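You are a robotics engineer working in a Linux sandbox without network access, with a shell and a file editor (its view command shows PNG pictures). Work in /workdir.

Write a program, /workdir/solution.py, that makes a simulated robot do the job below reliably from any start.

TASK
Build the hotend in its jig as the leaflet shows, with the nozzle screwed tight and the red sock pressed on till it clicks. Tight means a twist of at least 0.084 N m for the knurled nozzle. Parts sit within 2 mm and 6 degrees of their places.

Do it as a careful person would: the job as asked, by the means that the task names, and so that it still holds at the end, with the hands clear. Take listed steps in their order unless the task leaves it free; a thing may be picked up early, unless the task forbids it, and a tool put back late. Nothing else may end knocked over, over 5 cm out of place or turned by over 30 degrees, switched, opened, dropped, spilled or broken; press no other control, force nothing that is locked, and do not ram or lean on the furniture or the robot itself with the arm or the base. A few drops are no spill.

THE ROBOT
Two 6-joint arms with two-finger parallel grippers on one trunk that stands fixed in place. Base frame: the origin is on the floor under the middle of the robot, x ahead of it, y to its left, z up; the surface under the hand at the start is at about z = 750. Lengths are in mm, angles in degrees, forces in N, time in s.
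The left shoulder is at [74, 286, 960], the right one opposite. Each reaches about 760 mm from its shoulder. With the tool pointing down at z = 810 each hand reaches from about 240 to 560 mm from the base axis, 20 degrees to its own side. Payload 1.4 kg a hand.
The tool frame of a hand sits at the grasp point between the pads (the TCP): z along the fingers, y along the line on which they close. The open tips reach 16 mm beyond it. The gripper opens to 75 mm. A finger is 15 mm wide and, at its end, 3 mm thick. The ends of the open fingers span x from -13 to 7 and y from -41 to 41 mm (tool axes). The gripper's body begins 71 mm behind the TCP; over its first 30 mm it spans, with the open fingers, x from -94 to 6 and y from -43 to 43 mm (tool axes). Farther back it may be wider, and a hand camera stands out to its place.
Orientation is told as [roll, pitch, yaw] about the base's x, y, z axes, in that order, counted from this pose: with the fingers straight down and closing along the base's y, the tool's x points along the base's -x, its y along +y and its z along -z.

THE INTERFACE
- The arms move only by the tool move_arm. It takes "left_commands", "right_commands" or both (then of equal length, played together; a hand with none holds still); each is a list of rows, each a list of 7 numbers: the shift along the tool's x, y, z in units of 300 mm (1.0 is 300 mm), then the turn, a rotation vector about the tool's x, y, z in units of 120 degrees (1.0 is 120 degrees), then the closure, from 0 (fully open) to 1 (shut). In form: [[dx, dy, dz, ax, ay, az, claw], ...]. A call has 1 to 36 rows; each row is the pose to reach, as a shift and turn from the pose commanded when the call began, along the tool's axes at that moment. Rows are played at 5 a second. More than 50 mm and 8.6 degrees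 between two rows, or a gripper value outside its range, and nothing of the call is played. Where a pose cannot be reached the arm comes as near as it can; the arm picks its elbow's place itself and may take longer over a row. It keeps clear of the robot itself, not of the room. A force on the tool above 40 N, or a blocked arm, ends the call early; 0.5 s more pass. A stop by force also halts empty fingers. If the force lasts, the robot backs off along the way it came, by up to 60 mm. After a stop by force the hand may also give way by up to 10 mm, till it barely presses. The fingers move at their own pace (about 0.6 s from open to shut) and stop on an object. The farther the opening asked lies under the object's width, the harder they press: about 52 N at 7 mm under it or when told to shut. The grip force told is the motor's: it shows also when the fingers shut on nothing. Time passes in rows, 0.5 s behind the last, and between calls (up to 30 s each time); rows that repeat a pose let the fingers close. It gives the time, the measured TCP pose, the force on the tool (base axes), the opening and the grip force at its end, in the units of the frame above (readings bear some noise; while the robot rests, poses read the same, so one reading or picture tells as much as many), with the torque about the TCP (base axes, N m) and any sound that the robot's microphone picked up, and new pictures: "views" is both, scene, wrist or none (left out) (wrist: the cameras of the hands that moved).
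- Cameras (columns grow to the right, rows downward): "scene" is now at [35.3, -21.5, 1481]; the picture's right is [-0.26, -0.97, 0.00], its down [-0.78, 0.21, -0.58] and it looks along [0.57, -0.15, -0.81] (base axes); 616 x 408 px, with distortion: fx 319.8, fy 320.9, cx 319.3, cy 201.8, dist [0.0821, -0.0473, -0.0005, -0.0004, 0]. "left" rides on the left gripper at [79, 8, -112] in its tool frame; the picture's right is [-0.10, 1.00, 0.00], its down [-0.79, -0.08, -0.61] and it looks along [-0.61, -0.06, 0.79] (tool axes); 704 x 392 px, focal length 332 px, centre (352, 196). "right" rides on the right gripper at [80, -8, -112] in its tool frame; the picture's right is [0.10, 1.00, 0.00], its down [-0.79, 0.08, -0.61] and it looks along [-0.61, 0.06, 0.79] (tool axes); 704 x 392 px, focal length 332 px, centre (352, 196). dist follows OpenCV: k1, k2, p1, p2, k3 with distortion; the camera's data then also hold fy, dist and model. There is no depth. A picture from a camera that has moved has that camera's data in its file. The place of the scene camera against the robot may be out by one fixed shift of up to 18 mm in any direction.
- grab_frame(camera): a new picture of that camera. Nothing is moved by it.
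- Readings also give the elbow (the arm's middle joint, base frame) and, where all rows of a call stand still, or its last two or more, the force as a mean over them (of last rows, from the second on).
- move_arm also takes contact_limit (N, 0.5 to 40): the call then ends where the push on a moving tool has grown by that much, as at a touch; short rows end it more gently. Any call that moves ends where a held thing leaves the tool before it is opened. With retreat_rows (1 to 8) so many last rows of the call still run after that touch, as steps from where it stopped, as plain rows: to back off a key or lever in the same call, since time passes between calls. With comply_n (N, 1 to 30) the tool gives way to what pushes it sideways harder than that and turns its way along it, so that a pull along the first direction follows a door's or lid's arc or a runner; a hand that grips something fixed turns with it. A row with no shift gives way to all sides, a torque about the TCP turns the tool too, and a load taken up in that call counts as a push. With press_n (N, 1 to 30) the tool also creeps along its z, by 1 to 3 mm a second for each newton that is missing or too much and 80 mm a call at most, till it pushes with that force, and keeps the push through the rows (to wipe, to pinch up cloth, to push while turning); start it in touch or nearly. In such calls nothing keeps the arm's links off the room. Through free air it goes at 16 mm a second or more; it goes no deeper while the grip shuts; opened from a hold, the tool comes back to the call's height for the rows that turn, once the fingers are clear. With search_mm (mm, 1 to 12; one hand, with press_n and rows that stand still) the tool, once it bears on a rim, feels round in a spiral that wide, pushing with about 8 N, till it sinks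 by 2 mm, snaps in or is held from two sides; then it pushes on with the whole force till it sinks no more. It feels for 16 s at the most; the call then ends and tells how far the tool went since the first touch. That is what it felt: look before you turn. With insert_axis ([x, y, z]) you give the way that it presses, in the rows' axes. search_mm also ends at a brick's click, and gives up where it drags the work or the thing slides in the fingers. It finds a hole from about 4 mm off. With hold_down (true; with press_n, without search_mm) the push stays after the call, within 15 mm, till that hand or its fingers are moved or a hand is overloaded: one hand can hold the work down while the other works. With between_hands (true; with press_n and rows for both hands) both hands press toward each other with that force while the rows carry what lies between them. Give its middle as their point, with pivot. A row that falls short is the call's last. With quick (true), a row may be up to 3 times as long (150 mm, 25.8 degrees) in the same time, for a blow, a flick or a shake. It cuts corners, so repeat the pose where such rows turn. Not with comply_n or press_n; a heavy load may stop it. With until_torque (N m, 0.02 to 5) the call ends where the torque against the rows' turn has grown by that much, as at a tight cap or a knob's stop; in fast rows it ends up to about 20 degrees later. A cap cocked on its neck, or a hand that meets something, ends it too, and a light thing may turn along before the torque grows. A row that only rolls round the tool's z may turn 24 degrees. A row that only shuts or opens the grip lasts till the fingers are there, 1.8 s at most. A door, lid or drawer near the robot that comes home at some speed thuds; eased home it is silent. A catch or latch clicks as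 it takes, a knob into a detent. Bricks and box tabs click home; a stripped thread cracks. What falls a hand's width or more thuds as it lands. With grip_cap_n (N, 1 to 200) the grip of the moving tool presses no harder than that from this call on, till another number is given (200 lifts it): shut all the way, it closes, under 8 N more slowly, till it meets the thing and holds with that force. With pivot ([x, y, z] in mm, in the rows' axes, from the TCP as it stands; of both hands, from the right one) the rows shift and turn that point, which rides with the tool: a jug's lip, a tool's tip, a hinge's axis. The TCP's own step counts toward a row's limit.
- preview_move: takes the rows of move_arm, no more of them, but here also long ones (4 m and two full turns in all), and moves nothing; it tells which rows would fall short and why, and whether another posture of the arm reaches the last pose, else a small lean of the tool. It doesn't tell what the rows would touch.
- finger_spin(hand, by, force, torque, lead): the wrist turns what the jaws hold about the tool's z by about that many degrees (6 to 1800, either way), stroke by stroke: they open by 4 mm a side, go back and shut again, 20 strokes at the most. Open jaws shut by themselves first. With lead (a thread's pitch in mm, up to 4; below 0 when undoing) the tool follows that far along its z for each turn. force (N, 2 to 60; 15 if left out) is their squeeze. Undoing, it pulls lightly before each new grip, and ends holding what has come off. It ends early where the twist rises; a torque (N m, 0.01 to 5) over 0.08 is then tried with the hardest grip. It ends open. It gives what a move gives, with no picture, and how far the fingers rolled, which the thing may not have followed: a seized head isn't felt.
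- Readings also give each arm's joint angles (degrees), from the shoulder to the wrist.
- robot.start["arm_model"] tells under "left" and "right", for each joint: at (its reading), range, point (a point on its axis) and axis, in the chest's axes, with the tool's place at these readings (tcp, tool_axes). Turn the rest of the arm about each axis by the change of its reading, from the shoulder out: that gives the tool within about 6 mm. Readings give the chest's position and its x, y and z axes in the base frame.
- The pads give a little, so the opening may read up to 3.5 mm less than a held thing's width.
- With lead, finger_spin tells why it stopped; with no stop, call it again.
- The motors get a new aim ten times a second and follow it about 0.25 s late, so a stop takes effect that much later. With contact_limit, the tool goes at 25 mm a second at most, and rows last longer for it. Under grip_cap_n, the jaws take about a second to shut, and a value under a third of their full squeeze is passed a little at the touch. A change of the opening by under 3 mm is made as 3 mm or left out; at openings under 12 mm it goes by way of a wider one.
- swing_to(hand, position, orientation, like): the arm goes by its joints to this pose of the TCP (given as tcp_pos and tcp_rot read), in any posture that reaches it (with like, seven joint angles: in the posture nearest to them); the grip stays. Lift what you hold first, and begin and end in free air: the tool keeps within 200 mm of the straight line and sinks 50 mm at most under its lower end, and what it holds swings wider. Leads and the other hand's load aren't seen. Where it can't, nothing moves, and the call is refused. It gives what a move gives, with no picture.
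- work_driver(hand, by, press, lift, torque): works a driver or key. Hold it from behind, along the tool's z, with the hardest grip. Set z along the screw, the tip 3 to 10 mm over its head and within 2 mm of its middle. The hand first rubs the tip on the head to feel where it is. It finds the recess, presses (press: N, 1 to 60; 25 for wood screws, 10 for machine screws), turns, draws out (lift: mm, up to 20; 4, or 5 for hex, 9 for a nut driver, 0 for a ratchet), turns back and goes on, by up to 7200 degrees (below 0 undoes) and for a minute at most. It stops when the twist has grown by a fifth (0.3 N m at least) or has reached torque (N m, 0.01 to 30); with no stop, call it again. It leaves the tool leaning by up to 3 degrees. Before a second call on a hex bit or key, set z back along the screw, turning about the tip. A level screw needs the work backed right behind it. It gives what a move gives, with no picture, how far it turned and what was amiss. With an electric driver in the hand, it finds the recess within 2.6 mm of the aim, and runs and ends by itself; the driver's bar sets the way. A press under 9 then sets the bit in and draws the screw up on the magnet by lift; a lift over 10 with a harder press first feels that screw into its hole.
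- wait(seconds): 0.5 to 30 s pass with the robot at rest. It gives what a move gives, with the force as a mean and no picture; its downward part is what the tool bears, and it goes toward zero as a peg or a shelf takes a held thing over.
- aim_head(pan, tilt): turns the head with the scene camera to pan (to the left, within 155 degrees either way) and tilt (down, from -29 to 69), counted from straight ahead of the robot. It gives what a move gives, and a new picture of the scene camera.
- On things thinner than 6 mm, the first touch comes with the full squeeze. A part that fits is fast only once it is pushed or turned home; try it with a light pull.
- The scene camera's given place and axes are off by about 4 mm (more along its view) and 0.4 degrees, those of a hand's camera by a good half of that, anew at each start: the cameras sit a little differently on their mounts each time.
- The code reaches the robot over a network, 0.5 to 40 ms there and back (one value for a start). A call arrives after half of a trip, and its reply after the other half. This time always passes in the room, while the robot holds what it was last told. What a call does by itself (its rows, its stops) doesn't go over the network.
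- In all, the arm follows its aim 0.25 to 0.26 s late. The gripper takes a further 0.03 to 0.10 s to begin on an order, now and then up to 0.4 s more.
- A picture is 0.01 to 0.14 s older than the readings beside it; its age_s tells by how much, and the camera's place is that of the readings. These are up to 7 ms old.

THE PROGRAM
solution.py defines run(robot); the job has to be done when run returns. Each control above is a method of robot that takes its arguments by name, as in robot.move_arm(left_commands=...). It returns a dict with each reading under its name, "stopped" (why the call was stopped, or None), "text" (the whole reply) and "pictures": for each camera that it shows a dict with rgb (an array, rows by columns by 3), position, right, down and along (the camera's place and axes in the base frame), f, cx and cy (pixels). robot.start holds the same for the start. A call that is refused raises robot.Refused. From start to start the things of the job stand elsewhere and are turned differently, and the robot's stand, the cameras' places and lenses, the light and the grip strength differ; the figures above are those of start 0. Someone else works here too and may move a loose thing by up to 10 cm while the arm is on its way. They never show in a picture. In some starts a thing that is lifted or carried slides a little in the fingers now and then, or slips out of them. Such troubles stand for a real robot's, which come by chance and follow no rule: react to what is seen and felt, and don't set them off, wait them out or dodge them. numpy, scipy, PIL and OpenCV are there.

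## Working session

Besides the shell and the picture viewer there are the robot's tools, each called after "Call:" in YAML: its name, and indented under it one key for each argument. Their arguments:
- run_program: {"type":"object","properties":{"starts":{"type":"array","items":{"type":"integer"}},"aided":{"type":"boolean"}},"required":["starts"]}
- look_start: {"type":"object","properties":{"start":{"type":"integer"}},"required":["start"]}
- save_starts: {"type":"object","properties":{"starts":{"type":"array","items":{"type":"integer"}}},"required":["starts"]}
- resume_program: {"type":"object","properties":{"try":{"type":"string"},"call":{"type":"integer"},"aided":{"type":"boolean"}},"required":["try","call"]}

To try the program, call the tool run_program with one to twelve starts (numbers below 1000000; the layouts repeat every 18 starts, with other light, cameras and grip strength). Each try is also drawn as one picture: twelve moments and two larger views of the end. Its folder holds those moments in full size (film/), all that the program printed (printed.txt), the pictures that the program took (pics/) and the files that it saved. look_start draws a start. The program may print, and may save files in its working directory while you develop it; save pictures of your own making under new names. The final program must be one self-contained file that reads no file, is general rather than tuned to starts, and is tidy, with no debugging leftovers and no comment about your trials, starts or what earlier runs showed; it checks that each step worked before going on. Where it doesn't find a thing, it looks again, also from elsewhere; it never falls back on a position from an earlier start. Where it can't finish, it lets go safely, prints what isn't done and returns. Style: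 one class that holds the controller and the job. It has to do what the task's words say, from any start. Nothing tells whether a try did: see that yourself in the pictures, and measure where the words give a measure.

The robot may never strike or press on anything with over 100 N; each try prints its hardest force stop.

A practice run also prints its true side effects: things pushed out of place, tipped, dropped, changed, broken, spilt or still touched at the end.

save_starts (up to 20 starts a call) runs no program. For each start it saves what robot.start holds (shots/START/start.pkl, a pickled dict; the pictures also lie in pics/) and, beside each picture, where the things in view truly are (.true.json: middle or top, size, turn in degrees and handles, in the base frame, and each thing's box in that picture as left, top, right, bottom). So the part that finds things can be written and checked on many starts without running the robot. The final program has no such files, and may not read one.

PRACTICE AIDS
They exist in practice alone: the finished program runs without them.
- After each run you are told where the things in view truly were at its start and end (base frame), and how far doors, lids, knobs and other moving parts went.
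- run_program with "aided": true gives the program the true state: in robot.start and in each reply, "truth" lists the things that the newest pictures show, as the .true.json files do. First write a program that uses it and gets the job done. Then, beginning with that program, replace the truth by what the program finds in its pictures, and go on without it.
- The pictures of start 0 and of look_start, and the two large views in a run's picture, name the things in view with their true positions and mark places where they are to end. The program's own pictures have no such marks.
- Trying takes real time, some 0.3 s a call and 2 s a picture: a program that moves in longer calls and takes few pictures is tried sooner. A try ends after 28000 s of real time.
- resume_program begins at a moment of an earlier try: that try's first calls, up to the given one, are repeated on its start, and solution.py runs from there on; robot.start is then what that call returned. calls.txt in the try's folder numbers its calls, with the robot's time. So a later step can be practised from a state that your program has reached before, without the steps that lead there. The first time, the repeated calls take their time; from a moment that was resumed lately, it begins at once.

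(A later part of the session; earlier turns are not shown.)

```bash
cd /workdir; ls; wc -l src/*.py *.py
```

```text
__pycache__
an1.py
an2.py
an3.py
an4.py
dev.py
devjob.py
dv.py
geo.py
jigfits.pkl
kin.py
m2.py
m_fin.py
m_fin2.py
m_jig.py
m_parts.py
mont.py
pics
runs
sheet.py
shots
sights.pkl
solution.py
src
start0
t1.py
t2.py
t3.py
t4.py
t5.py
t6.py
tab.py
v
vis0.py
  108 src/a_geo.py
   72 src/b_shapes.py
   62 src/c_arm.py
  127 src/d_sight.py
  136 src/e_belief.py
   99 src/f_plan.py
  178 src/g_job.py
   19 an1.py
   19 an2.py
   46 an3.py
   10 an4.py
   41 dev.py
   51 devjob.py
   32 dv.py
  108 geo.py
   51 kin.py
    8 m2.py
   19 m_fin.py
   39 m_fin2.py
   15 m_jig.py
   37 m_parts.py
   10 mont.py
   16 sheet.py
   24 solution.py
   16 t1.py
   35 t2.py
   32 t3.py
   15 t4.py
   13 t5.py
   22 t6.py
   20 tab.py
   96 vis0.py
 1576 total
```

```bash
cd /workdir; cat src/a_geo.py src/b_shapes.py
```

```text
import cv2
import numpy as np
from scipy.spatial.transform import Rotation

X, Y, Z = np.eye(3)


def turn(axis, degrees):
    return Rotation.from_rotvec(np.asarray(axis, float) * np.radians(degrees)).as_matrix()


def rotvec(rotation):
    return Rotation.from_matrix(rotation).as_rotvec()


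def frame(position=(0, 0, 0), rotation=np.eye(3)):
    pose = np.eye(4)
    pose[:3, :3], pose[:3, 3] = rotation, position
    return pose


def inverse(pose):
    return frame(-pose[:3, :3].T @ pose[:3, 3], pose[:3, :3].T)


def apply(pose, points):
    return np.asarray(points) @ pose[:3, :3].T + pose[:3, 3]


def nudged(pose, step):
    """The pose shifted by step[:3] and turned about its own origin by step[3:] (radians), in outer axes."""
    return frame(pose[:3, 3] + step[:3], Rotation.from_rotvec(step[3:]).as_matrix() @ pose[:3, :3])


def offset(pose, other):
    """The step that nudges `other` into `pose`."""
    return np.r_[pose[:3, 3] - other[:3, 3], rotvec(pose[:3, :3] @ other[:3, :3].T)]


def unit(vectors):
    vectors = np.asarray(vectors, float)
    return vectors / np.maximum(np.linalg.norm(vectors, axis=-1, keepdims=True), 1e-9)


def circle(radius, z, y=0.0, count=24):
    angles = (np.arange(count) + 0.5) * 2 * np.pi / count
    radius = radius * 1.005
    return np.c_[radius * np.cos(angles), y + radius * np.sin(angles), np.full(count, z)]


def oblong(length, width, z, y=0.0, corner=0.0):
    if not corner:
        return np.array([[a * length / 2, y + b * width / 2, z] for a, b in ((1, 1), (-1, 1), (-1, -1), (1, -1))])
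    angles = np.radians([0, 30, 60, 90])
    centres = oblong(length - 2 * corner, width - 2 * corner, z, y)
    return np.array([centre + corner * np.array([np.cos(a + k * np.pi / 2), np.sin(a + k * np.pi / 2), 0])
                     for k, centre in enumerate(centres) for a in angles])


def capped(*loops):
    """The loops of a solid: those given, with both ends closed."""
    return [np.broadcast_to(loops[0].mean(0), loops[0].shape), *loops, np.broadcast_to(loops[-1].mean(0), loops[0].shape)]


def slab(length, width, low, high, y=0.0, corner=0.0):
    return capped(oblong(length, width, low, y, corner), oblong(length, width, high, y, corner))


def lathe(*profile, y=0.0, count=24):
    return [circle(radius, z, y, count) for radius, z in profile]


class Shape:
    """A body made of skins, each a (material, loops) pair with quadrangles between its successive loops."""

    def __init__(self, *skins):
        triangles, materials, edges, normals = [], [], [], []
        for material, loops in skins:
            here = np.array(loops, float)
            ahead = np.roll(here, -1, 1)
            a, b, c, d = here[:-1], ahead[:-1], ahead[1:], here[1:]
            normal = unit(np.cross(c - a, d - b))
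            both = np.concatenate([np.stack([a, b, c], 2), np.stack([a, c, d], 2)]).reshape(-1, 3, 3)
            both = both[np.linalg.norm(np.cross(both[:, 1] - both[:, 0], both[:, 2] - both[:, 0]), axis=1) > 1e-6]
            triangles.append(both)
            materials += [material] * len(both)
            before = np.concatenate([-normal[:1], normal])
            after = np.concatenate([normal, -normal[-1:]])
            edges += [np.stack([here, ahead], 2), np.stack([a, d], 2)]
            normals += [np.stack([before, after], 2), np.stack([np.roll(normal, 1, 1), normal], 2)]
        self.triangles, self.materials = np.concatenate(triangles), np.array(materials)
        edges, normals = (np.concatenate([part.reshape(-1, 2, 3) for part in parts]) for parts in (edges, normals))
        bend = (normals[:, 0] * normals[:, 1]).sum(1)
        real = (np.linalg.norm(edges[:, 1] - edges[:, 0], axis=1) > 1e-6) & (bend < 0.9999)
        self.edges, self.normals, self.sharp = edges[real], normals[real], bend[real] < 0.8
        self.corners = np.unique(self.triangles.reshape(-1, 3).round(2), axis=0)


def cast(triangles, rays):
    """Depth and index of the first triangle (camera frame) met by each ray (x, y, 1)."""
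    a, b, c = triangles.transpose(1, 0, 2)
    sides = np.stack([np.cross(b, c), np.cross(c, a), np.cross(a, b)])
    volume = (a * sides[0]).sum(1)
    sides = (sides / np.where(np.abs(volume) < 1e-9, 1e-9, volume)[:, None]).transpose(0, 2, 1)
    u, v, w = np.float32(rays) @ np.float32(sides)
    nearness = (u + v + w) * (np.minimum(np.minimum(u, v), w) >= 0)
    index = nearness.argmax(1)
    return 1 / np.maximum(nearness[np.arange(len(rays)), index], 1e-6), index
from a_geo import *

METAL, GREY, BLACK, TEAL, WHITE, COPPER, BRASS, RED, BLUE, PLAIN = range(10)


def block(left, right, front, back, low, high):
    return [loop + X * (left + right) / 2 for loop in slab(right - left, back - front, low, high, (front + back) / 2)]


def on_edge(loops):
    return [loop[:, [0, 2, 1]] for loop in loops]


def moved(loops, x, y=0.0):
    return [loop + [x, y, 0] for loop in loops]


def cut_wall(height, gap, front, back, half=18.5, radius=12.56, centre=16.5):
    """A wall of the shroud, with its round opening that is cut through to the top."""
    start = np.arcsin(gap / 2 / radius)
    inner = [(radius * np.sin(a), centre + radius * np.cos(a)) for a in np.linspace(start, 2 * np.pi - start, 17)]
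    inner = [(gap / 2, height), *inner, (-gap / 2, height)]
    outer = [(half, height)] * 4 + [(half, 0)] * 5 + [(0, 0)] + [(-half, 0)] * 5 + [(-half, height)] * 4
    return capped(*[np.array([[x, front, z], [u, front, w], [u, back, w], [x, back, z]])
                    for (x, z), (u, w) in zip(inner, outer)])


def fingers(width):
    cuts = ((16, 4.5, -7, 2.9, 0), (-11, 4.7, -26.5, 7.6, 0), (-42, 5.1, -62, 20.4, 2.9), (-62, 5.1, -90, 27, 3))
    return Shape(*[(PLAIN, capped(*[np.array([[edge, side * width / 2, z], [back, side * (width / 2 + inner), z],
                                              [back, side * (width / 2 + inner + 2), z],
                                              [edge, side * (width / 2 + outer), z]])
                                    for z, edge, back, outer, inner in cuts])) for side in (1, -1)])


def jig(bh=14, kl=50, kw=45, kh=29.8, ky=7.45, kc=3.2, pl=37.2, pw=31.7, pz=26.8, hr=8, tl=30, tw=5, ty=27.4, tz=44.5, ll=58, lw=8.85, ly=-27.3):
    return Shape((GREY, slab(90, 70, 0, bh)),
      (GREY, [oblong(kl, kw, bh, ky, kc), oblong(kl, kw, kh, ky, kc), oblong(pl, pw, kh, ky, .3), oblong(pl, pw, pz, ky, .3), oblong(1, 1, pz, ky, .3)]),
      (BLACK, lathe((hr, pz + .05), (0, pz + .05), y=ky)), (GREY, slab(tl, tw, kh - 1, tz, ty)), (PLAIN, slab(ll, lw, bh - 1, bh + .1, ly)))


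def cooler(sr=7, sh=13, fh=15.4, l=28, w=22, top=44.5, p=3.6, t=1.8, br=5.6, bh=48, hr=3, c=1.75):
    return Shape((METAL, lathe((0, 0), (sr, 0), (sr, sh))), (METAL, slab(36, 30, sh, fh, 0, c)),
      *[(METAL, slab(l, w, top - k * p - t, top - k * p, 0, c)) for k in range(8)], (PLAIN, slab(l - 6, w - 6, fh, top - 1)),
      (METAL, lathe((br, top), (br, bh), (hr, bh))), (PLAIN, lathe((hr, bh), (hr, top + .1), (0, top + .1))))


def shroud(H=26.8, h=22.6, yb2=17.9, ym2=-4.2, ym=-7.6, yf2=-17.8, wi=29, wf=31, r=12.56, zc=16.5, g=14.4, g2=21.7, fz=2.7):
    return Shape((TEAL, cut_wall(H, g, yb2, 21, 18.5, r, zc)), (TEAL, cut_wall(H, g, ym, ym2, 18.5, r, zc)), (TEAL, cut_wall(h, g2, -21, yf2, 18.5, r, zc)),
      *[(TEAL, [q * [s, 1, 1] for q in b]) for s in (1, -1) for b in (block(wi / 2, 18.5, ym2, yb2, 0, H), block(wf / 2, 18.5, yf2, ym, 0, h))],
      (TEAL, block(-wf / 2, wf / 2, yf2, ym, 0, fz)))


def fan(l=30, t=10, c=2.7, hr=5.7, h=30):
    return Shape((BLACK, on_edge(slab(l, h, -t / 2, t / 2, h / 2, c))), (METAL, on_edge(lathe((hr, -t / 2 - .1), (0, -t / 2 - .1), y=15))))


def ring(r=9, h=10, ri=5.8): return Shape((WHITE, lathe((ri, 0), (r, 0), (r, h), (ri, h))), (PLAIN, lathe((ri, h), (ri, 0))))
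def core(r=10, h=16, sh=4.3, sr=5.5, ri=3.3): return Shape((COPPER, lathe((ri, 0), (sr, 0), (sr, sh), (r, sh), (r, h), (ri, h))), (PLAIN, lathe((ri, h), (ri, 0))))
def nozzle(sr=2.6, k0=30.2, k1=38.5, kr=6.3, cr=2.9, c1=41, h=44):
    return Shape((METAL, lathe((0, 0), (sr, 0), (sr, k0))), (BRASS, lathe((sr, k0), (kr, k0), (kr, k1), (cr, k1), (cr, c1), (.5, h), (0, h))))
def sock(r=13, h=22, ri=10.2, hr=4, hz=20): return Shape((RED, lathe((ri, 0), (r, 0), (r, h), (hr, h))), (PLAIN, lathe((hr, h), (hr, hz), (ri, hz), (ri, 0))))


def tray(h=8, fz=4, t=3, c=8, sx=125, sy=0, so=11, si=8, sh=16, fx=5, fl=37, fw=17.5, fh=10, gx=-80, gy=18, go=8.5, gi=6, gh=7, tx=-108, ty=-18, to=6, ti=3.5, th=25.5):
    return Shape((BLUE, [oblong(320, 96, 0, 0, c), oblong(320, 96, h, 0, c), oblong(320 - 2 * t, 96 - 2 * t, h, 0, c - t),
                         oblong(320 - 2 * t, 96 - 2 * t, fz, 0, c - t), oblong(1, 1, fz, 0, .3)]),
                 (PLAIN, moved(lathe((so, fz), (so, sh), (si, sh), (si, fz)), sx, sy)), (PLAIN, moved(slab(fl, fw, fz, fh), fx)),
                 (PLAIN, moved(lathe((go, fz), (go, gh), (gi, gh), (gi, fz)), gx, gy)), (PLAIN, moved(lathe((to, fz), (to, th), (ti, th), (ti, fz)), tx, ty)))


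SHAPES = {f.__name__: f() for f in (jig, tray, cooler, shroud, fan, ring, core, nozzle, sock)}
```

```bash
cd /workdir; cat src/c_arm.py src/d_sight.py
```

```text
from a_geo import *

DOWN = np.diag([-1.0, 1.0, -1.0])
SIDES = {'left': -1, 'right': 1}
JOINT_RANGE = np.radians([[-148, -88, 23, -88, 2, -118], [173, 118, 175, 88, 178, 118]])
SHOULDER_OUT, UPPER_ARM, FOREARM, WRIST_DROP = 20.0, 264.0, np.array([245.0, 0.0, 60.0]), 74.0
TCP_FROM_WRIST = np.array([44.0, 0.0, 166.0])
LINK_WEIGHTS = np.array([12.8, 9.8, 4.4, 3.9, 7.8])
# How far a joint stays behind its command when it moves up and down, and the slack behind its sensor.
LAG_UP, LAG_DOWN = np.radians([[0.27, 0.6, 0.5, 0.3, 0.33, 0.4], [0.27, 0.9, 0.52, 0.42, 0.35, 0.38]])
SLACK = np.radians([0.12, 0, 0, 0, 0.03, 0.06])


def spins(axis, angles):
    """Rotation matrices about one axis, for angles of any shape (radians)."""
    cross = np.cross(np.eye(3), axis)
    angles = np.asarray(angles)[..., None, None]
    return np.eye(3) + np.sin(angles) * cross + (1 - np.cos(angles)) * (cross @ cross)


def links(hand, joints):
    """The tool's pose, and a point on and the direction of each joint's axis, against the arm's stand."""
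    side = SIDES[hand]
    heading = spins(Z, side * joints[0])
    upper, fore, wrist = heading @ spins(Y, np.cumsum(joints[1:4]) - np.radians([0, 90, 180]))
    tool = wrist @ spins(X, -side * (joints[4] - np.pi / 2)) @ spins(Z, -side * joints[5]) @ DOWN
    points = np.cumsum([0 * X, heading @ X * SHOULDER_OUT, upper @ Z * UPPER_ARM, fore @ FOREARM,
                        -wrist @ Z * WRIST_DROP, 0 * X], 0)
    axes = np.array([side * Z, *[heading @ Y] * 3, -side * wrist @ X, side * tool @ Z])
    return frame(points[5] + tool @ TCP_FROM_WRIST, tool), points, axes


def solve(hand, poses):
    """Joint angles for tool poses against the arm's stand; the elbow comes out straight for those too far off."""
    wrist = poses[..., :3, 3] - poses[..., :3, :3] @ TCP_FROM_WRIST
    heading = np.arctan2(wrist[..., 1], wrist[..., 0])
    rest = spins(Z, -heading) @ poses[..., :3, :3] @ DOWN
    lean = np.arctan2(rest[..., 0, 2], rest[..., 2, 2])
    roll = -np.arcsin(np.clip(rest[..., 1, 2], -1, 1))
    twist = np.arctan2(rest[..., 1, 0], rest[..., 1, 1])
    out = np.hypot(wrist[..., 0], wrist[..., 1]) - SHOULDER_OUT + WRIST_DROP * np.sin(lean)
    up = wrist[..., 2] + WRIST_DROP * np.cos(lean)
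    length = np.linalg.norm(FOREARM)
    bend = np.arccos(np.clip((out ** 2 + up ** 2 - UPPER_ARM ** 2 - length ** 2) / (2 * UPPER_ARM * length), -1, 1))
    shoulder = np.arctan2(out, up) - np.arctan2(length * np.sin(bend), UPPER_ARM + length * np.cos(bend))
    elbow = bend + np.arctan2(FOREARM[2], FOREARM[0])
    side = SIDES[hand]
    return np.stack([side * heading, shoulder, elbow, lean + np.pi - shoulder - elbow, np.pi / 2 - side * roll,
                     -side * twist], -1)


def leeway(joints):
    """Degrees left to the nearest end of a joint's range."""
    return np.degrees(np.minimum(joints - JOINT_RANGE[0], JOINT_RANGE[1] - joints).min(-1))


def gravity_load(hand, joints):
    """The torque (N m) with which the arm's weight loads each joint."""
    tool, points, axes = links(hand, joints)
    centres = np.r_[(points[1:4] + points[2:5]) / 2, points[5:], [apply(tool, [-44, 0, -100])]]
    levers = np.einsum('jmk,jk->jm', np.cross(centres - points[:, None], -Z), axes) / 1000
    return np.triu(levers, -1) @ LINK_WEIGHTS
from b_shapes import *
from numpy.lib.stride_tricks import sliding_window_view

PAD = 48
# Per material: mean and spread of log(R/G), log(B/G) and log brightness, against the bench top.
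COLOURS = {
    METAL: ((0, 0.15, 0.2), (0.1, 0.15, 0.5)), GREY: ((-0.05, 0.25, -0.5), (0.08, 0.12, 0.4)),
    BLACK: ((0, 0.25, -1.4), (0.15, 0.3, 0.5)), TEAL: ((-0.9, 0.15, -0.5), (0.45, 0.2, 0.7)),
    WHITE: ((0, 0.15, 0.3), (0.1, 0.15, 0.3)), COPPER: ((0.6, -0.4, -0.2), (0.3, 0.35, 0.9)),
    BRASS: ((0.25, -0.8, -0.1), (0.17, 0.5, 0.9)), RED: ((1.4, 0.2, -0.5), (0.45, 0.3, 0.7)),
    BLUE: ((-0.4, 1.0, -0.5), (0.3, 0.35, 0.7)),
}


class View:
    """A picture of a hand camera, prepared for matching shapes to it. Poses here are in the camera's frame."""

    def __init__(self, picture, white):
        self.rgb = picture['rgb'].astype(np.float32)
        self.focal, self.centre = picture['f'], np.array([picture['cx'], picture['cy']]) - 0.5
        self.size = np.array(self.rgb.shape[1::-1])
        self.tones = np.sqrt(self.rgb * np.float32(110 / white) + 25) * 20
        smooth = cv2.GaussianBlur(self.tones, (0, 0), 0.7)
        across, down = cv2.Sobel(smooth, -1, 1, 0) / 8, cv2.Sobel(smooth, -1, 0, 1) / 8
        xx, xy, yy = (np.einsum('ijk,ijk->ij', a, b) for a, b in ((across, across), (across, down), (down, down)))
        maps = [(xx - yy) / (xx + yy + 50), 2 * xy / (xx + yy + 50)]
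        logs = np.log((cv2.GaussianBlur(self.rgb, (0, 0), 0.7) / white).astype(np.float32) + 0.08)
        self.colour = logs @ np.float32([[1, 0, 1 / 3], [-1, -1, 1 / 3], [0, 1, 1 / 3]])
        for material in range(PLAIN):
            mean, spread = np.float32(COLOURS[material])
            distance = np.square((self.colour - mean) / spread) @ np.ones(3, np.float32)
            maps.append(1 / (1 + np.square(distance / 5)))
        self.maps = np.pad(np.array(maps), ((0, 0), (PAD, PAD), (PAD, PAD)))

    def project(self, points):
        return points[..., :2] / np.maximum(points[..., 2:], 1) * self.focal + self.centre

    def rays(self, pixels):
        return np.c_[(pixels - self.centre) / self.focal, np.ones(len(pixels))]

    def outline(self, shape, pose, others, count=320):
        """Points on the shape's visible edges, the edges' directions, the materials on either side, and the
        share of the edges that is neither hidden by other shapes nor outside the picture."""
        edges, normals = apply(pose, shape.edges), shape.normals @ pose[:3, :3].T
        facing = (normals * edges[:, :1]).sum(2)
        drawn = np.flatnonzero((shape.sharp | (facing.prod(1) < 0)) & (edges[..., 2].min(1) > 20))
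        ends = self.project(edges[drawn])
        lengths = np.linalg.norm(ends[:, 1] - ends[:, 0], axis=1)
        spacing = max(1.5, lengths.sum() / (2 * count))
        places = np.arange(spacing / 2, lengths.sum(), spacing)
        k = np.searchsorted(np.cumsum(lengths), places)
        along = shape.edges[drawn[k], 1] - shape.edges[drawn[k], 0]
        points = shape.edges[drawn[k], 1] - along * ((np.cumsum(lengths)[k] - places) / lengths[k])[:, None]
        seen = apply(pose, points)
        pixels, across = self.project(seen), unit(ends[k, 1] - ends[k, 0])[:, ::-1] * [1, -1]
        triangles = apply(pose, shape.triangles)
        depth, hit = (a.reshape(2, -1) for a in cast(triangles, self.rays(np.r_[pixels + across * 0.05, pixels - across * 0.05])))
        planes = unit(np.cross(triangles[:, 1] - triangles[:, 0], triangles[:, 2] - triangles[:, 0]))[hit]
        sides = np.where(depth < 1e5, shape.materials[hit], -1)
        good = (depth.min(0) > seen[:, 2] - 0.3) & ((np.abs(depth[0] - depth[1]) > 0.8) | (sides[0] != sides[1])
                                                    | (np.abs((planes[0] * planes[1]).sum(1)) < 0.85))
        total = max(good.sum(), 1)
        good &= ((pixels > 3) & (pixels < self.size - 4)).all(1)
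        for other, where in others:
            corners = self.project(apply(where, other.corners))
            near = np.flatnonzero(good & ((pixels > corners.min(0)) & (pixels < corners.max(0))).all(1))
            if len(near):
                good[near] = cast(apply(where, other.triangles), self.rays(pixels[near]))[0] > seen[near, 2] - 1
        return points[good], unit(along[good]), sides.T[good], good.sum() / total

    def trace(self, outline, pose):
        """Where an outline's points lie in the camera frame and in the picture, and the edges' normals there."""
        seen = apply(pose, outline[0])
        pixels = self.project(seen)
        return seen, pixels, unit(self.project(seen + outline[1] @ pose[:3, :3].T * 0.1) - pixels)[:, ::-1] * [1, -1]

    def template(self, outline, pose):
        """Map index, pixel and weight of all that should be seen of an outline: edges and colours beside them."""
        _, pixels, across = self.trace(outline, pose)
        sides, count = outline[2], len(pixels)
        own = np.where(sides < 0, sides[:, ::-1], sides)
        weight = np.where(own == PLAIN, 0, np.where(sides < 0, -0.5, 0.5))
        return (np.r_[np.zeros(count, int), np.ones(count, int), 2 + own.T.ravel() % PLAIN],
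                np.r_[pixels, pixels, pixels + 1.8 * across, pixels - 1.8 * across],
                np.r_[across[:, 0] ** 2 - across[:, 1] ** 2, 2 * across.prod(1), weight.T.ravel()] / count)

    def slide(self, outline, pose, reach):
        """The best match when the pose is slid across the picture by up to `reach` pixels."""
        index, pixels, weight = self.template(outline, pose)
        reach = int(np.clip(reach, 1, PAD))
        corner = np.clip(np.round(pixels).astype(int) + PAD - reach, 0, self.size + 2 * (PAD - reach) - 1)
        windows = sliding_window_view(self.maps, (2 * reach + 1,) * 2, (1, 2))[index, corner[:, 1], corner[:, 0]]
        scores = np.tensordot(weight.astype(np.float32), windows, 1)
        shift = np.array(np.unravel_index(scores.argmax(), scores.shape))[::-1] - reach
        middle = pixels.mean(0)
        before, after = unit(self.rays(np.array([middle, middle + shift])))
        return scores.max(), Rotation.from_rotvec(np.cross(before, after)).as_matrix()

    def nearest_edges(self, pixels, across, spread):
        """Distance along the normals to the likeliest edge, and how clear that edge is (0 to 1)."""
        steps = np.arange(-int(2 * spread) - 3, int(2 * spread) + 3.1, 0.5)
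        profile = 0
        for aside in (-1, 0, 1):
            grid = np.float32((pixels + aside * across[:, ::-1] * [1, -1])[:, None] + steps[:, None] * across[:, None])
            profile = profile + cv2.remap(self.tones, grid, None, cv2.INTER_CUBIC, borderMode=cv2.BORDER_REPLICATE) / 3
        slope = np.linalg.norm(profile[:, 2:] - profile[:, :-2], axis=2)
        before, here, after = slope[:, :-2], slope[:, 1:-1], slope[:, 2:]
        places = steps[2:-2] + 0.5 * np.clip((after - before) / np.maximum(2 * (2 * here - before - after), 1e-6), -0.5, 0.5)
        clear = (here >= before) * (here > after) * here ** 2 / (here ** 2 + 10 ** 2)
        pick = np.arange(len(pixels)), (clear * np.exp(-0.5 * (places / spread) ** 2)).argmax(1)
        return places[pick], clear[pick]

    def refine(self, outline, pose, expected, certainty, spreads):
        """Draw the pose onto the picture's edges. Also gives the edges' evidence as normal equations for a
        further nudge, and the share of the outline that was met."""
        for spread in spreads:
            seen, pixels, across = self.trace(outline, pose)
            distance, clear = self.nearest_edges(pixels, across, spread)
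            slope = np.c_[across, -(across * seen[:, :2] / seen[:, 2:]).sum(1)] * self.focal / seen[:, 2:]
            jacobian = np.c_[slope, np.cross(seen - pose[:3, 3], slope)]
            miss, pull = distance, certainty @ offset(expected, pose)
            for _ in range(3):
                weighted = jacobian.T * (clear / (1 + (miss / (0.8 * spread)) ** 2) ** 2 * 0.4 / spread ** 2)
                step = np.linalg.solve(weighted @ jacobian + certainty, weighted @ distance + pull)
                miss = distance - jacobian @ step
            pose = nudged(pose, step)
        return pose, weighted @ jacobian, weighted @ miss, np.mean(clear * np.exp(-0.5 * (miss / 0.6) ** 2))
```

```bash
cd /workdir; cat src/e_belief.py src/f_plan.py
```

```text
from c_arm import *
from d_sight import *
from scipy.linalg import block_diag

DEGREE = np.pi / 180


def spread(x, y, z, roll, pitch, yaw, axes=np.eye(3)):
    """Covariance of a pose, from standard deviations (mm, degrees) along and about the given axes."""
    root = block_diag(axes, axes * DEGREE) * [x, y, z, roll, pitch, yaw]
    return root @ root.T


class Belief:
    """A Kalman filter over the arms' errors and the poses of things. A thing's pose is held against its
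    parent: the room (None), a hand or another thing."""

    def __init__(self, stands):
        self.values, self.parents, self.covariance = {}, {}, np.zeros((0, 0))
        self.joints, self.slack = {}, dict.fromkeys(stands, np.zeros(6))
        for hand, stand in stands.items():
            self.put((hand, 'stand'), stand, spread(2, 2, 1.5, 0.35, 0.35, 0))
            self.put((hand, 'offset'), np.zeros(6), np.diag(np.radians([0.7, 1.2, 1.2, 2, 2, 2]) ** 2))
            self.put((hand, 'sag'), np.radians([0, 0, -0.1, 1, 0.5, 0]), np.diag(np.radians([0, 0.15, 0.15, 0.5, 1, 0]) ** 2))

    def slot(self, key):
        return 6 * list(self.values).index(key) + np.arange(6)

    def put(self, key, value, covariance, parent=None):
        if key not in self.values:
            self.covariance = np.pad(self.covariance, (0, 6))
        self.values[key], self.parents[key] = value, parent
        self.covariance[self.slot(key)] = self.covariance[:, self.slot(key)] = 0
        self.loosen(key, covariance)

    def loosen(self, key, covariance):
        self.covariance[np.ix_(self.slot(key), self.slot(key))] += covariance

    def arm_read(self, hand, joints):
        """Note new joint readings. The play in the joints is forgotten as far as they have moved."""
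        key, full = (hand, 'play'), np.radians([0.05, 0.08, 0.08, 0.22, 0.22, 0.2]) ** 2
        if key not in self.values:
            self.put(key, np.zeros(6), np.diag(full))
        else:
            keep = np.exp(-np.abs(joints - self.joints[hand]) / (3 * DEGREE))
            self.values[key] = self.values[key] * keep
            self.covariance[self.slot(key)] *= keep[:, None]
            self.covariance[:, self.slot(key)] *= keep
            self.loosen(key, np.diag(full * (1 - keep ** 2)))
            self.slack[hand] = np.clip(self.slack[hand] + self.joints[hand] - joints, -SLACK, SLACK)
        self.joints[hand] = joints

    def joint_error(self, hand, joints, values):
        return values[hand, 'offset'] + values[hand, 'play'] + values[hand, 'sag'] * gravity_load(hand, joints)

    def joints_for(self, hand, poses):
        """The joint readings (slack aside) at which the tool would truly be at these poses."""
        joints = solve(hand, inverse(self.values[hand, 'stand']) @ poses)
        return joints - self.joint_error(hand, joints if joints.ndim == 1 else self.joints[hand], self.values)

    def pose(self, key, values=None):
        """Where a hand's tool, a camera or a thing truly is."""
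        values = values or self.values
        if key is None:
            return np.eye(4)
        if key in SIDES:
            joints = self.joints[key] + self.slack[key] + self.joint_error(key, self.joints[key], values)
            return values[key, 'stand'] @ links(key, joints)[0]
        return self.pose(self.parents[key], values) @ values[key]

    def chain(self, key):
        if key in SIDES:
            return [(key, error) for error in ('stand', 'offset', 'sag', 'play')]
        return [] if key is None else [key] + self.chain(self.parents[key])

    def relative(self, key, base):
        """A pose against another, its Jacobian and its covariance."""
        def pose(values):
            return inverse(self.pose(base, values)) @ self.pose(key, values)

        here, jacobian = pose(self.values), np.zeros((6, len(self.covariance)))
        for entry in set(self.chain(key)) ^ set(self.chain(base)):
            for column, step in zip(self.slot(entry), np.eye(6) * 1e-4):
                jacobian[:, column] = offset(pose({**self.values, entry: self.stepped(entry, step)}), here) / 1e-4
        return here, jacobian, jacobian @ self.covariance @ jacobian.T

    def stepped(self, key, step):
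        value = self.values[key]
        return nudged(value, step) if value.ndim == 2 else value + step

    def learn(self, key, base, measured, evidence):
        """Take in a measurement of one pose against another, with its information matrix."""
        first, total = dict(self.values), np.zeros(len(self.covariance))
        for _ in range(2):
            here, jacobian, covariance = self.relative(key, base)
            gain = self.covariance @ jacobian.T @ np.linalg.solve(np.eye(6) + evidence @ covariance, evidence)
            total = gain @ (offset(measured, here) + jacobian @ total)
            self.values = first
            self.values = {entry: self.stepped(entry, total[self.slot(entry)]) for entry in first}
        self.covariance = self.covariance - gain @ jacobian @ self.covariance
        self.covariance = (self.covariance + self.covariance.T) / 2


def match(view, shape, expected, covariance, others, tries=24):
    """The best fit of a shape near its expected pose: (score, pose, information, share in sight)."""
    outline = view.outline(shape, expected, others)
    if len(outline[0]) < 20 or outline[3] < 0.25:
        return 0.0, expected, np.zeros((6, 6)), outline[3]
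    centre = apply(expected, shape.corners.mean(0))
    sideways = np.linalg.svd(centre[None])[2][1:]
    lever = np.c_[sideways, np.cross(centre - expected[:3, 3], sideways)]
    lateral = lever @ covariance @ lever.T
    reach = 3 * np.sqrt(np.linalg.eigvalsh(lateral)[-1]) * view.focal / centre[2] + 2
    rest = covariance - covariance @ lever.T @ np.linalg.solve(lateral + np.eye(2) * 1e-3, lever @ covariance)
    sizes, axes = np.linalg.eigh(rest)
    steps = np.random.default_rng(0).normal(size=(tries, 6)) * np.sqrt(np.abs(sizes)) @ axes.T * 1.3
    guesses = []
    for step in [np.zeros(6), *steps]:
        pose = nudged(expected, step)
        score, shift = view.slide(outline, pose, reach)
        guesses.append((score, frame(rotation=shift) @ pose))
    certainty, fits = np.linalg.inv(covariance + spread(*[0.05] * 6)), []
    for _, pose in sorted(guesses, key=lambda guess: -guess[0])[:4]:
        pose, _, _, met = view.refine(outline, pose, expected, certainty, (2, 1.5, 1, 1))
        away = offset(pose, expected)
        fits.append((met - 0.003 * away @ certainty @ away, pose))
    pose = max(fits, key=lambda fit: fit[0])[1]
    outline = view.outline(shape, pose, others)
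    if len(outline[0]) < 20:
        return 0.0, expected, np.zeros((6, 6)), outline[3]
    pose, evidence, pull, met = view.refine(outline, pose, expected, certainty, (1, 0.8, 0.7, 0.7))
    evidence = evidence + np.linalg.inv(spread(*[100] * 6))
    measured = nudged(pose, np.linalg.solve(evidence, pull))
    ray = np.linalg.svd(centre[None])[2].T
    floor = spread(0.1 * centre[2] ** 2 / view.focal / np.ptp(shape.corners, axis=0).max() + 0.001 * centre[2], 0.1, 0.1, 0.15, 0.3, 0.3, ray)
    return met, measured, np.linalg.inv(np.linalg.inv(evidence) + floor), outline[3]
from e_belief import *
from collections import namedtuple

BENCH = 750.0
OPENING = 75.0
# support, seat: the part it sits on and where. entry: how far above the seat it first meets a rim. short: how far
# above the seat it is let go. ways: equal ways round. grips: closing direction, width and point on the part.
Part = namedtuple('Part', 'support seat entry short ways grips bites squeeze')
PARTS = {
    'cooler': Part('jig', (0, 7.45, 13.8), 13, 0, 2, [(0, 22, (0, 0, 38)), (90, 28, (0, 0, 38))], (7, 4), 25),
    'shroud': Part('cooler', (0, -6.85, 15.4), 32, 0, 1, [(a, 37, (0, 3, 20)) for a in (90, 270)], (8, 4), 20),
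    'fan': Part('shroud', (0, -12.7, 2.7), 26, 9, 1, [(a, w, (0, 0, 24)) for a, w in ((0, 10), (90, 30), (180, 10), (270, 30))], (5, 3), 15),
    'ring': Part('cooler', (0, 0, 44.5), 3.5, 0, 36, [(0, 18, (0, 0, 6))], (3.5, 2), 20),
    'core': Part('ring', (0, 0, 5.7), 4.3, 0, 36, [(0, 20, (0, 0, 10.5))], (5, 3), 25),
    'nozzle': Part('core', (0, 0, -14.2), 30.2, 10, 36, [(0, 12.6, (0, 0, 34.5))], (3.5, 2), 40),
    'sock': Part('core', (0, 0, 4.3), 25, 6, 36, [(0, 26, (0, 0, 15))], (7, 4), 10),
}
Grasp = namedtuple('Grasp', 'pose width gap cost')


def upright(position, yaw=0.0):
    return frame(position, turn(Z, yaw))


def hand_pose(position, yaw=0.0, pitch=0.0):
    """A tool pose: fingers down, leaned by `pitch` about the closing line, then turned about the vertical."""
    return frame(position, turn(Z, yaw) @ turn(Y, pitch) @ DOWN)


def shifted(pose, shift):
    return frame(pose[:3, 3] + shift, pose[:3, :3])


def finger_points(width):
    heights = np.array([16, 12, 7, 1, -5, -11, -20, -30, -42, -52])
    back, thick = (np.interp(-heights, [-16, 11, 42, 62], sizes) for sizes in ([-7, -26.5, -64, -90], [2.9, 7.6, 20.4, 27]))
    return np.concatenate([np.c_[4.7 + (back - 4.7) * share, side * (width / 2 + thick * out), heights] for side in (1, -1)
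                           for share, out in ((0, 0), (0, 1), (0.33, 0.7), (0.67, 0.4), (1, 0.2))])


def lattice(*sides):
    return np.stack(np.meshgrid(*sides), -1).reshape(-1, len(sides))


BODY = np.r_[lattice(np.linspace(-94, 6, 5), np.linspace(-45, 45, 5), [-64, -100]),
             lattice([20, 45], [0], [-118]), lattice([72, 100], [-22, 0, 22], [-108, -142])]


def grasps_of(name):
    part, corners, grasps = PARTS[name], SHAPES[name].corners, []
    for direction, width, point in part.grips:
        for pitch in range(-135, 136, 5):
            for rank, bite in enumerate(part.bites):
                pose = hand_pose(point, direction, pitch) @ frame([2, 0, bite - 16])
                x, y, z = apply(inverse(pose), corners).T
                if not ((np.abs(y) > width / 2 + 1) & (z < 18) & (x < 6.5) & (x > 0.9 * z - 23)).any():
                    grasps += [Grasp(pose, width, gap, 0.5 * rank + cost) for gap, cost in ((12, 0), (6, 0.7))]
    return grasps


class Terrain:
    """What the hand has to keep clear of: the known things as a height map, and the gear behind them as a wall."""
    CORNER, SIZE, MARGINS = np.array([100, -600]), (1200, 700), (0, 1, 3, 7)

    def __init__(self, poses, without):
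        self.back = max(poses[name][0, 3] for name in ('jig', 'tray')) + 62
        self.press = poses['tray'][1, 3]
        heights = np.full(self.SIZE, BENCH, np.float32)
        heights[:, int(self.back + 8 - self.CORNER[0]):] = BENCH + 5
        triangles = np.concatenate([apply(pose, SHAPES[name].triangles) for name, pose in poses.items() if name not in without])
        for triangle in triangles[np.argsort(triangles[..., 2].max(1))]:
            cv2.fillConvexPoly(heights, np.int32((triangle[:, :2] - self.CORNER) * 8), float(triangle[:, 2].max()), shift=3)
        self.heights = [cv2.dilate(heights, cv2.getStructuringElement(cv2.MORPH_ELLIPSE, (2 * m + 1,) * 2)) for m in self.MARGINS]

    def above(self, points, level=0):
        """How far points lie above the map, as widened by the margin of that level."""
        cells = np.clip((points[..., :2] - self.CORNER + 0.5).astype(int), 0, np.array(self.SIZE[::-1]) - 1)
        return points[..., 2] - self.heights[level][cells[..., 1], cells[..., 0]]

    def before_wall(self, points):
        lean = np.maximum(points[..., 2] - BENCH - 55, 0) * 0.45
        wall = self.back + np.where(np.abs(points[..., 1] - self.press) < 110, np.minimum(lean, 35), lean)
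        return np.where(points[..., 2] < BENCH + 30, 30, wall - points[..., 0])

    def cost(self, hand, poses, joints, widths):
        """A price for holding the tool at each of these poses; about 10 and more where it would touch."""
        def placed(points):
            return points @ poses[:, :3, :3].transpose(0, 2, 1) + poses[:, None, :3, 3]

        shut = finger_points(0)
        tips = placed(shut + (finger_points(1) - shut) * widths[:, None, None])
        wrist = spins(Z, SIDES[hand] * joints[:, 0]) @ spins(Y, joints[:, 1:4].sum(1) - np.pi)
        motor = placed(-TCP_FROM_WRIST[None]) + lattice([-30, 105], [-30, 30], [-33, 45]) @ wrist.transpose(0, 2, 1)
        body = np.concatenate([placed(BODY), motor], 1)
        cost = 0
        for level, (weight, need) in enumerate(((4, 0.3), (1, 0.8), (0.4, 1.3))):
            cost = cost + weight * np.clip(need - self.above(tips, level).min(1), 0, 4)
        lowest, nearest = self.above(body, 3).min(1), self.before_wall(np.concatenate([body, tips], 1)).min(1)
        return cost + (np.maximum(12 - lowest, 0) / 4) ** 2 + (np.maximum(15 - nearest, 0) / 10) ** 2
```

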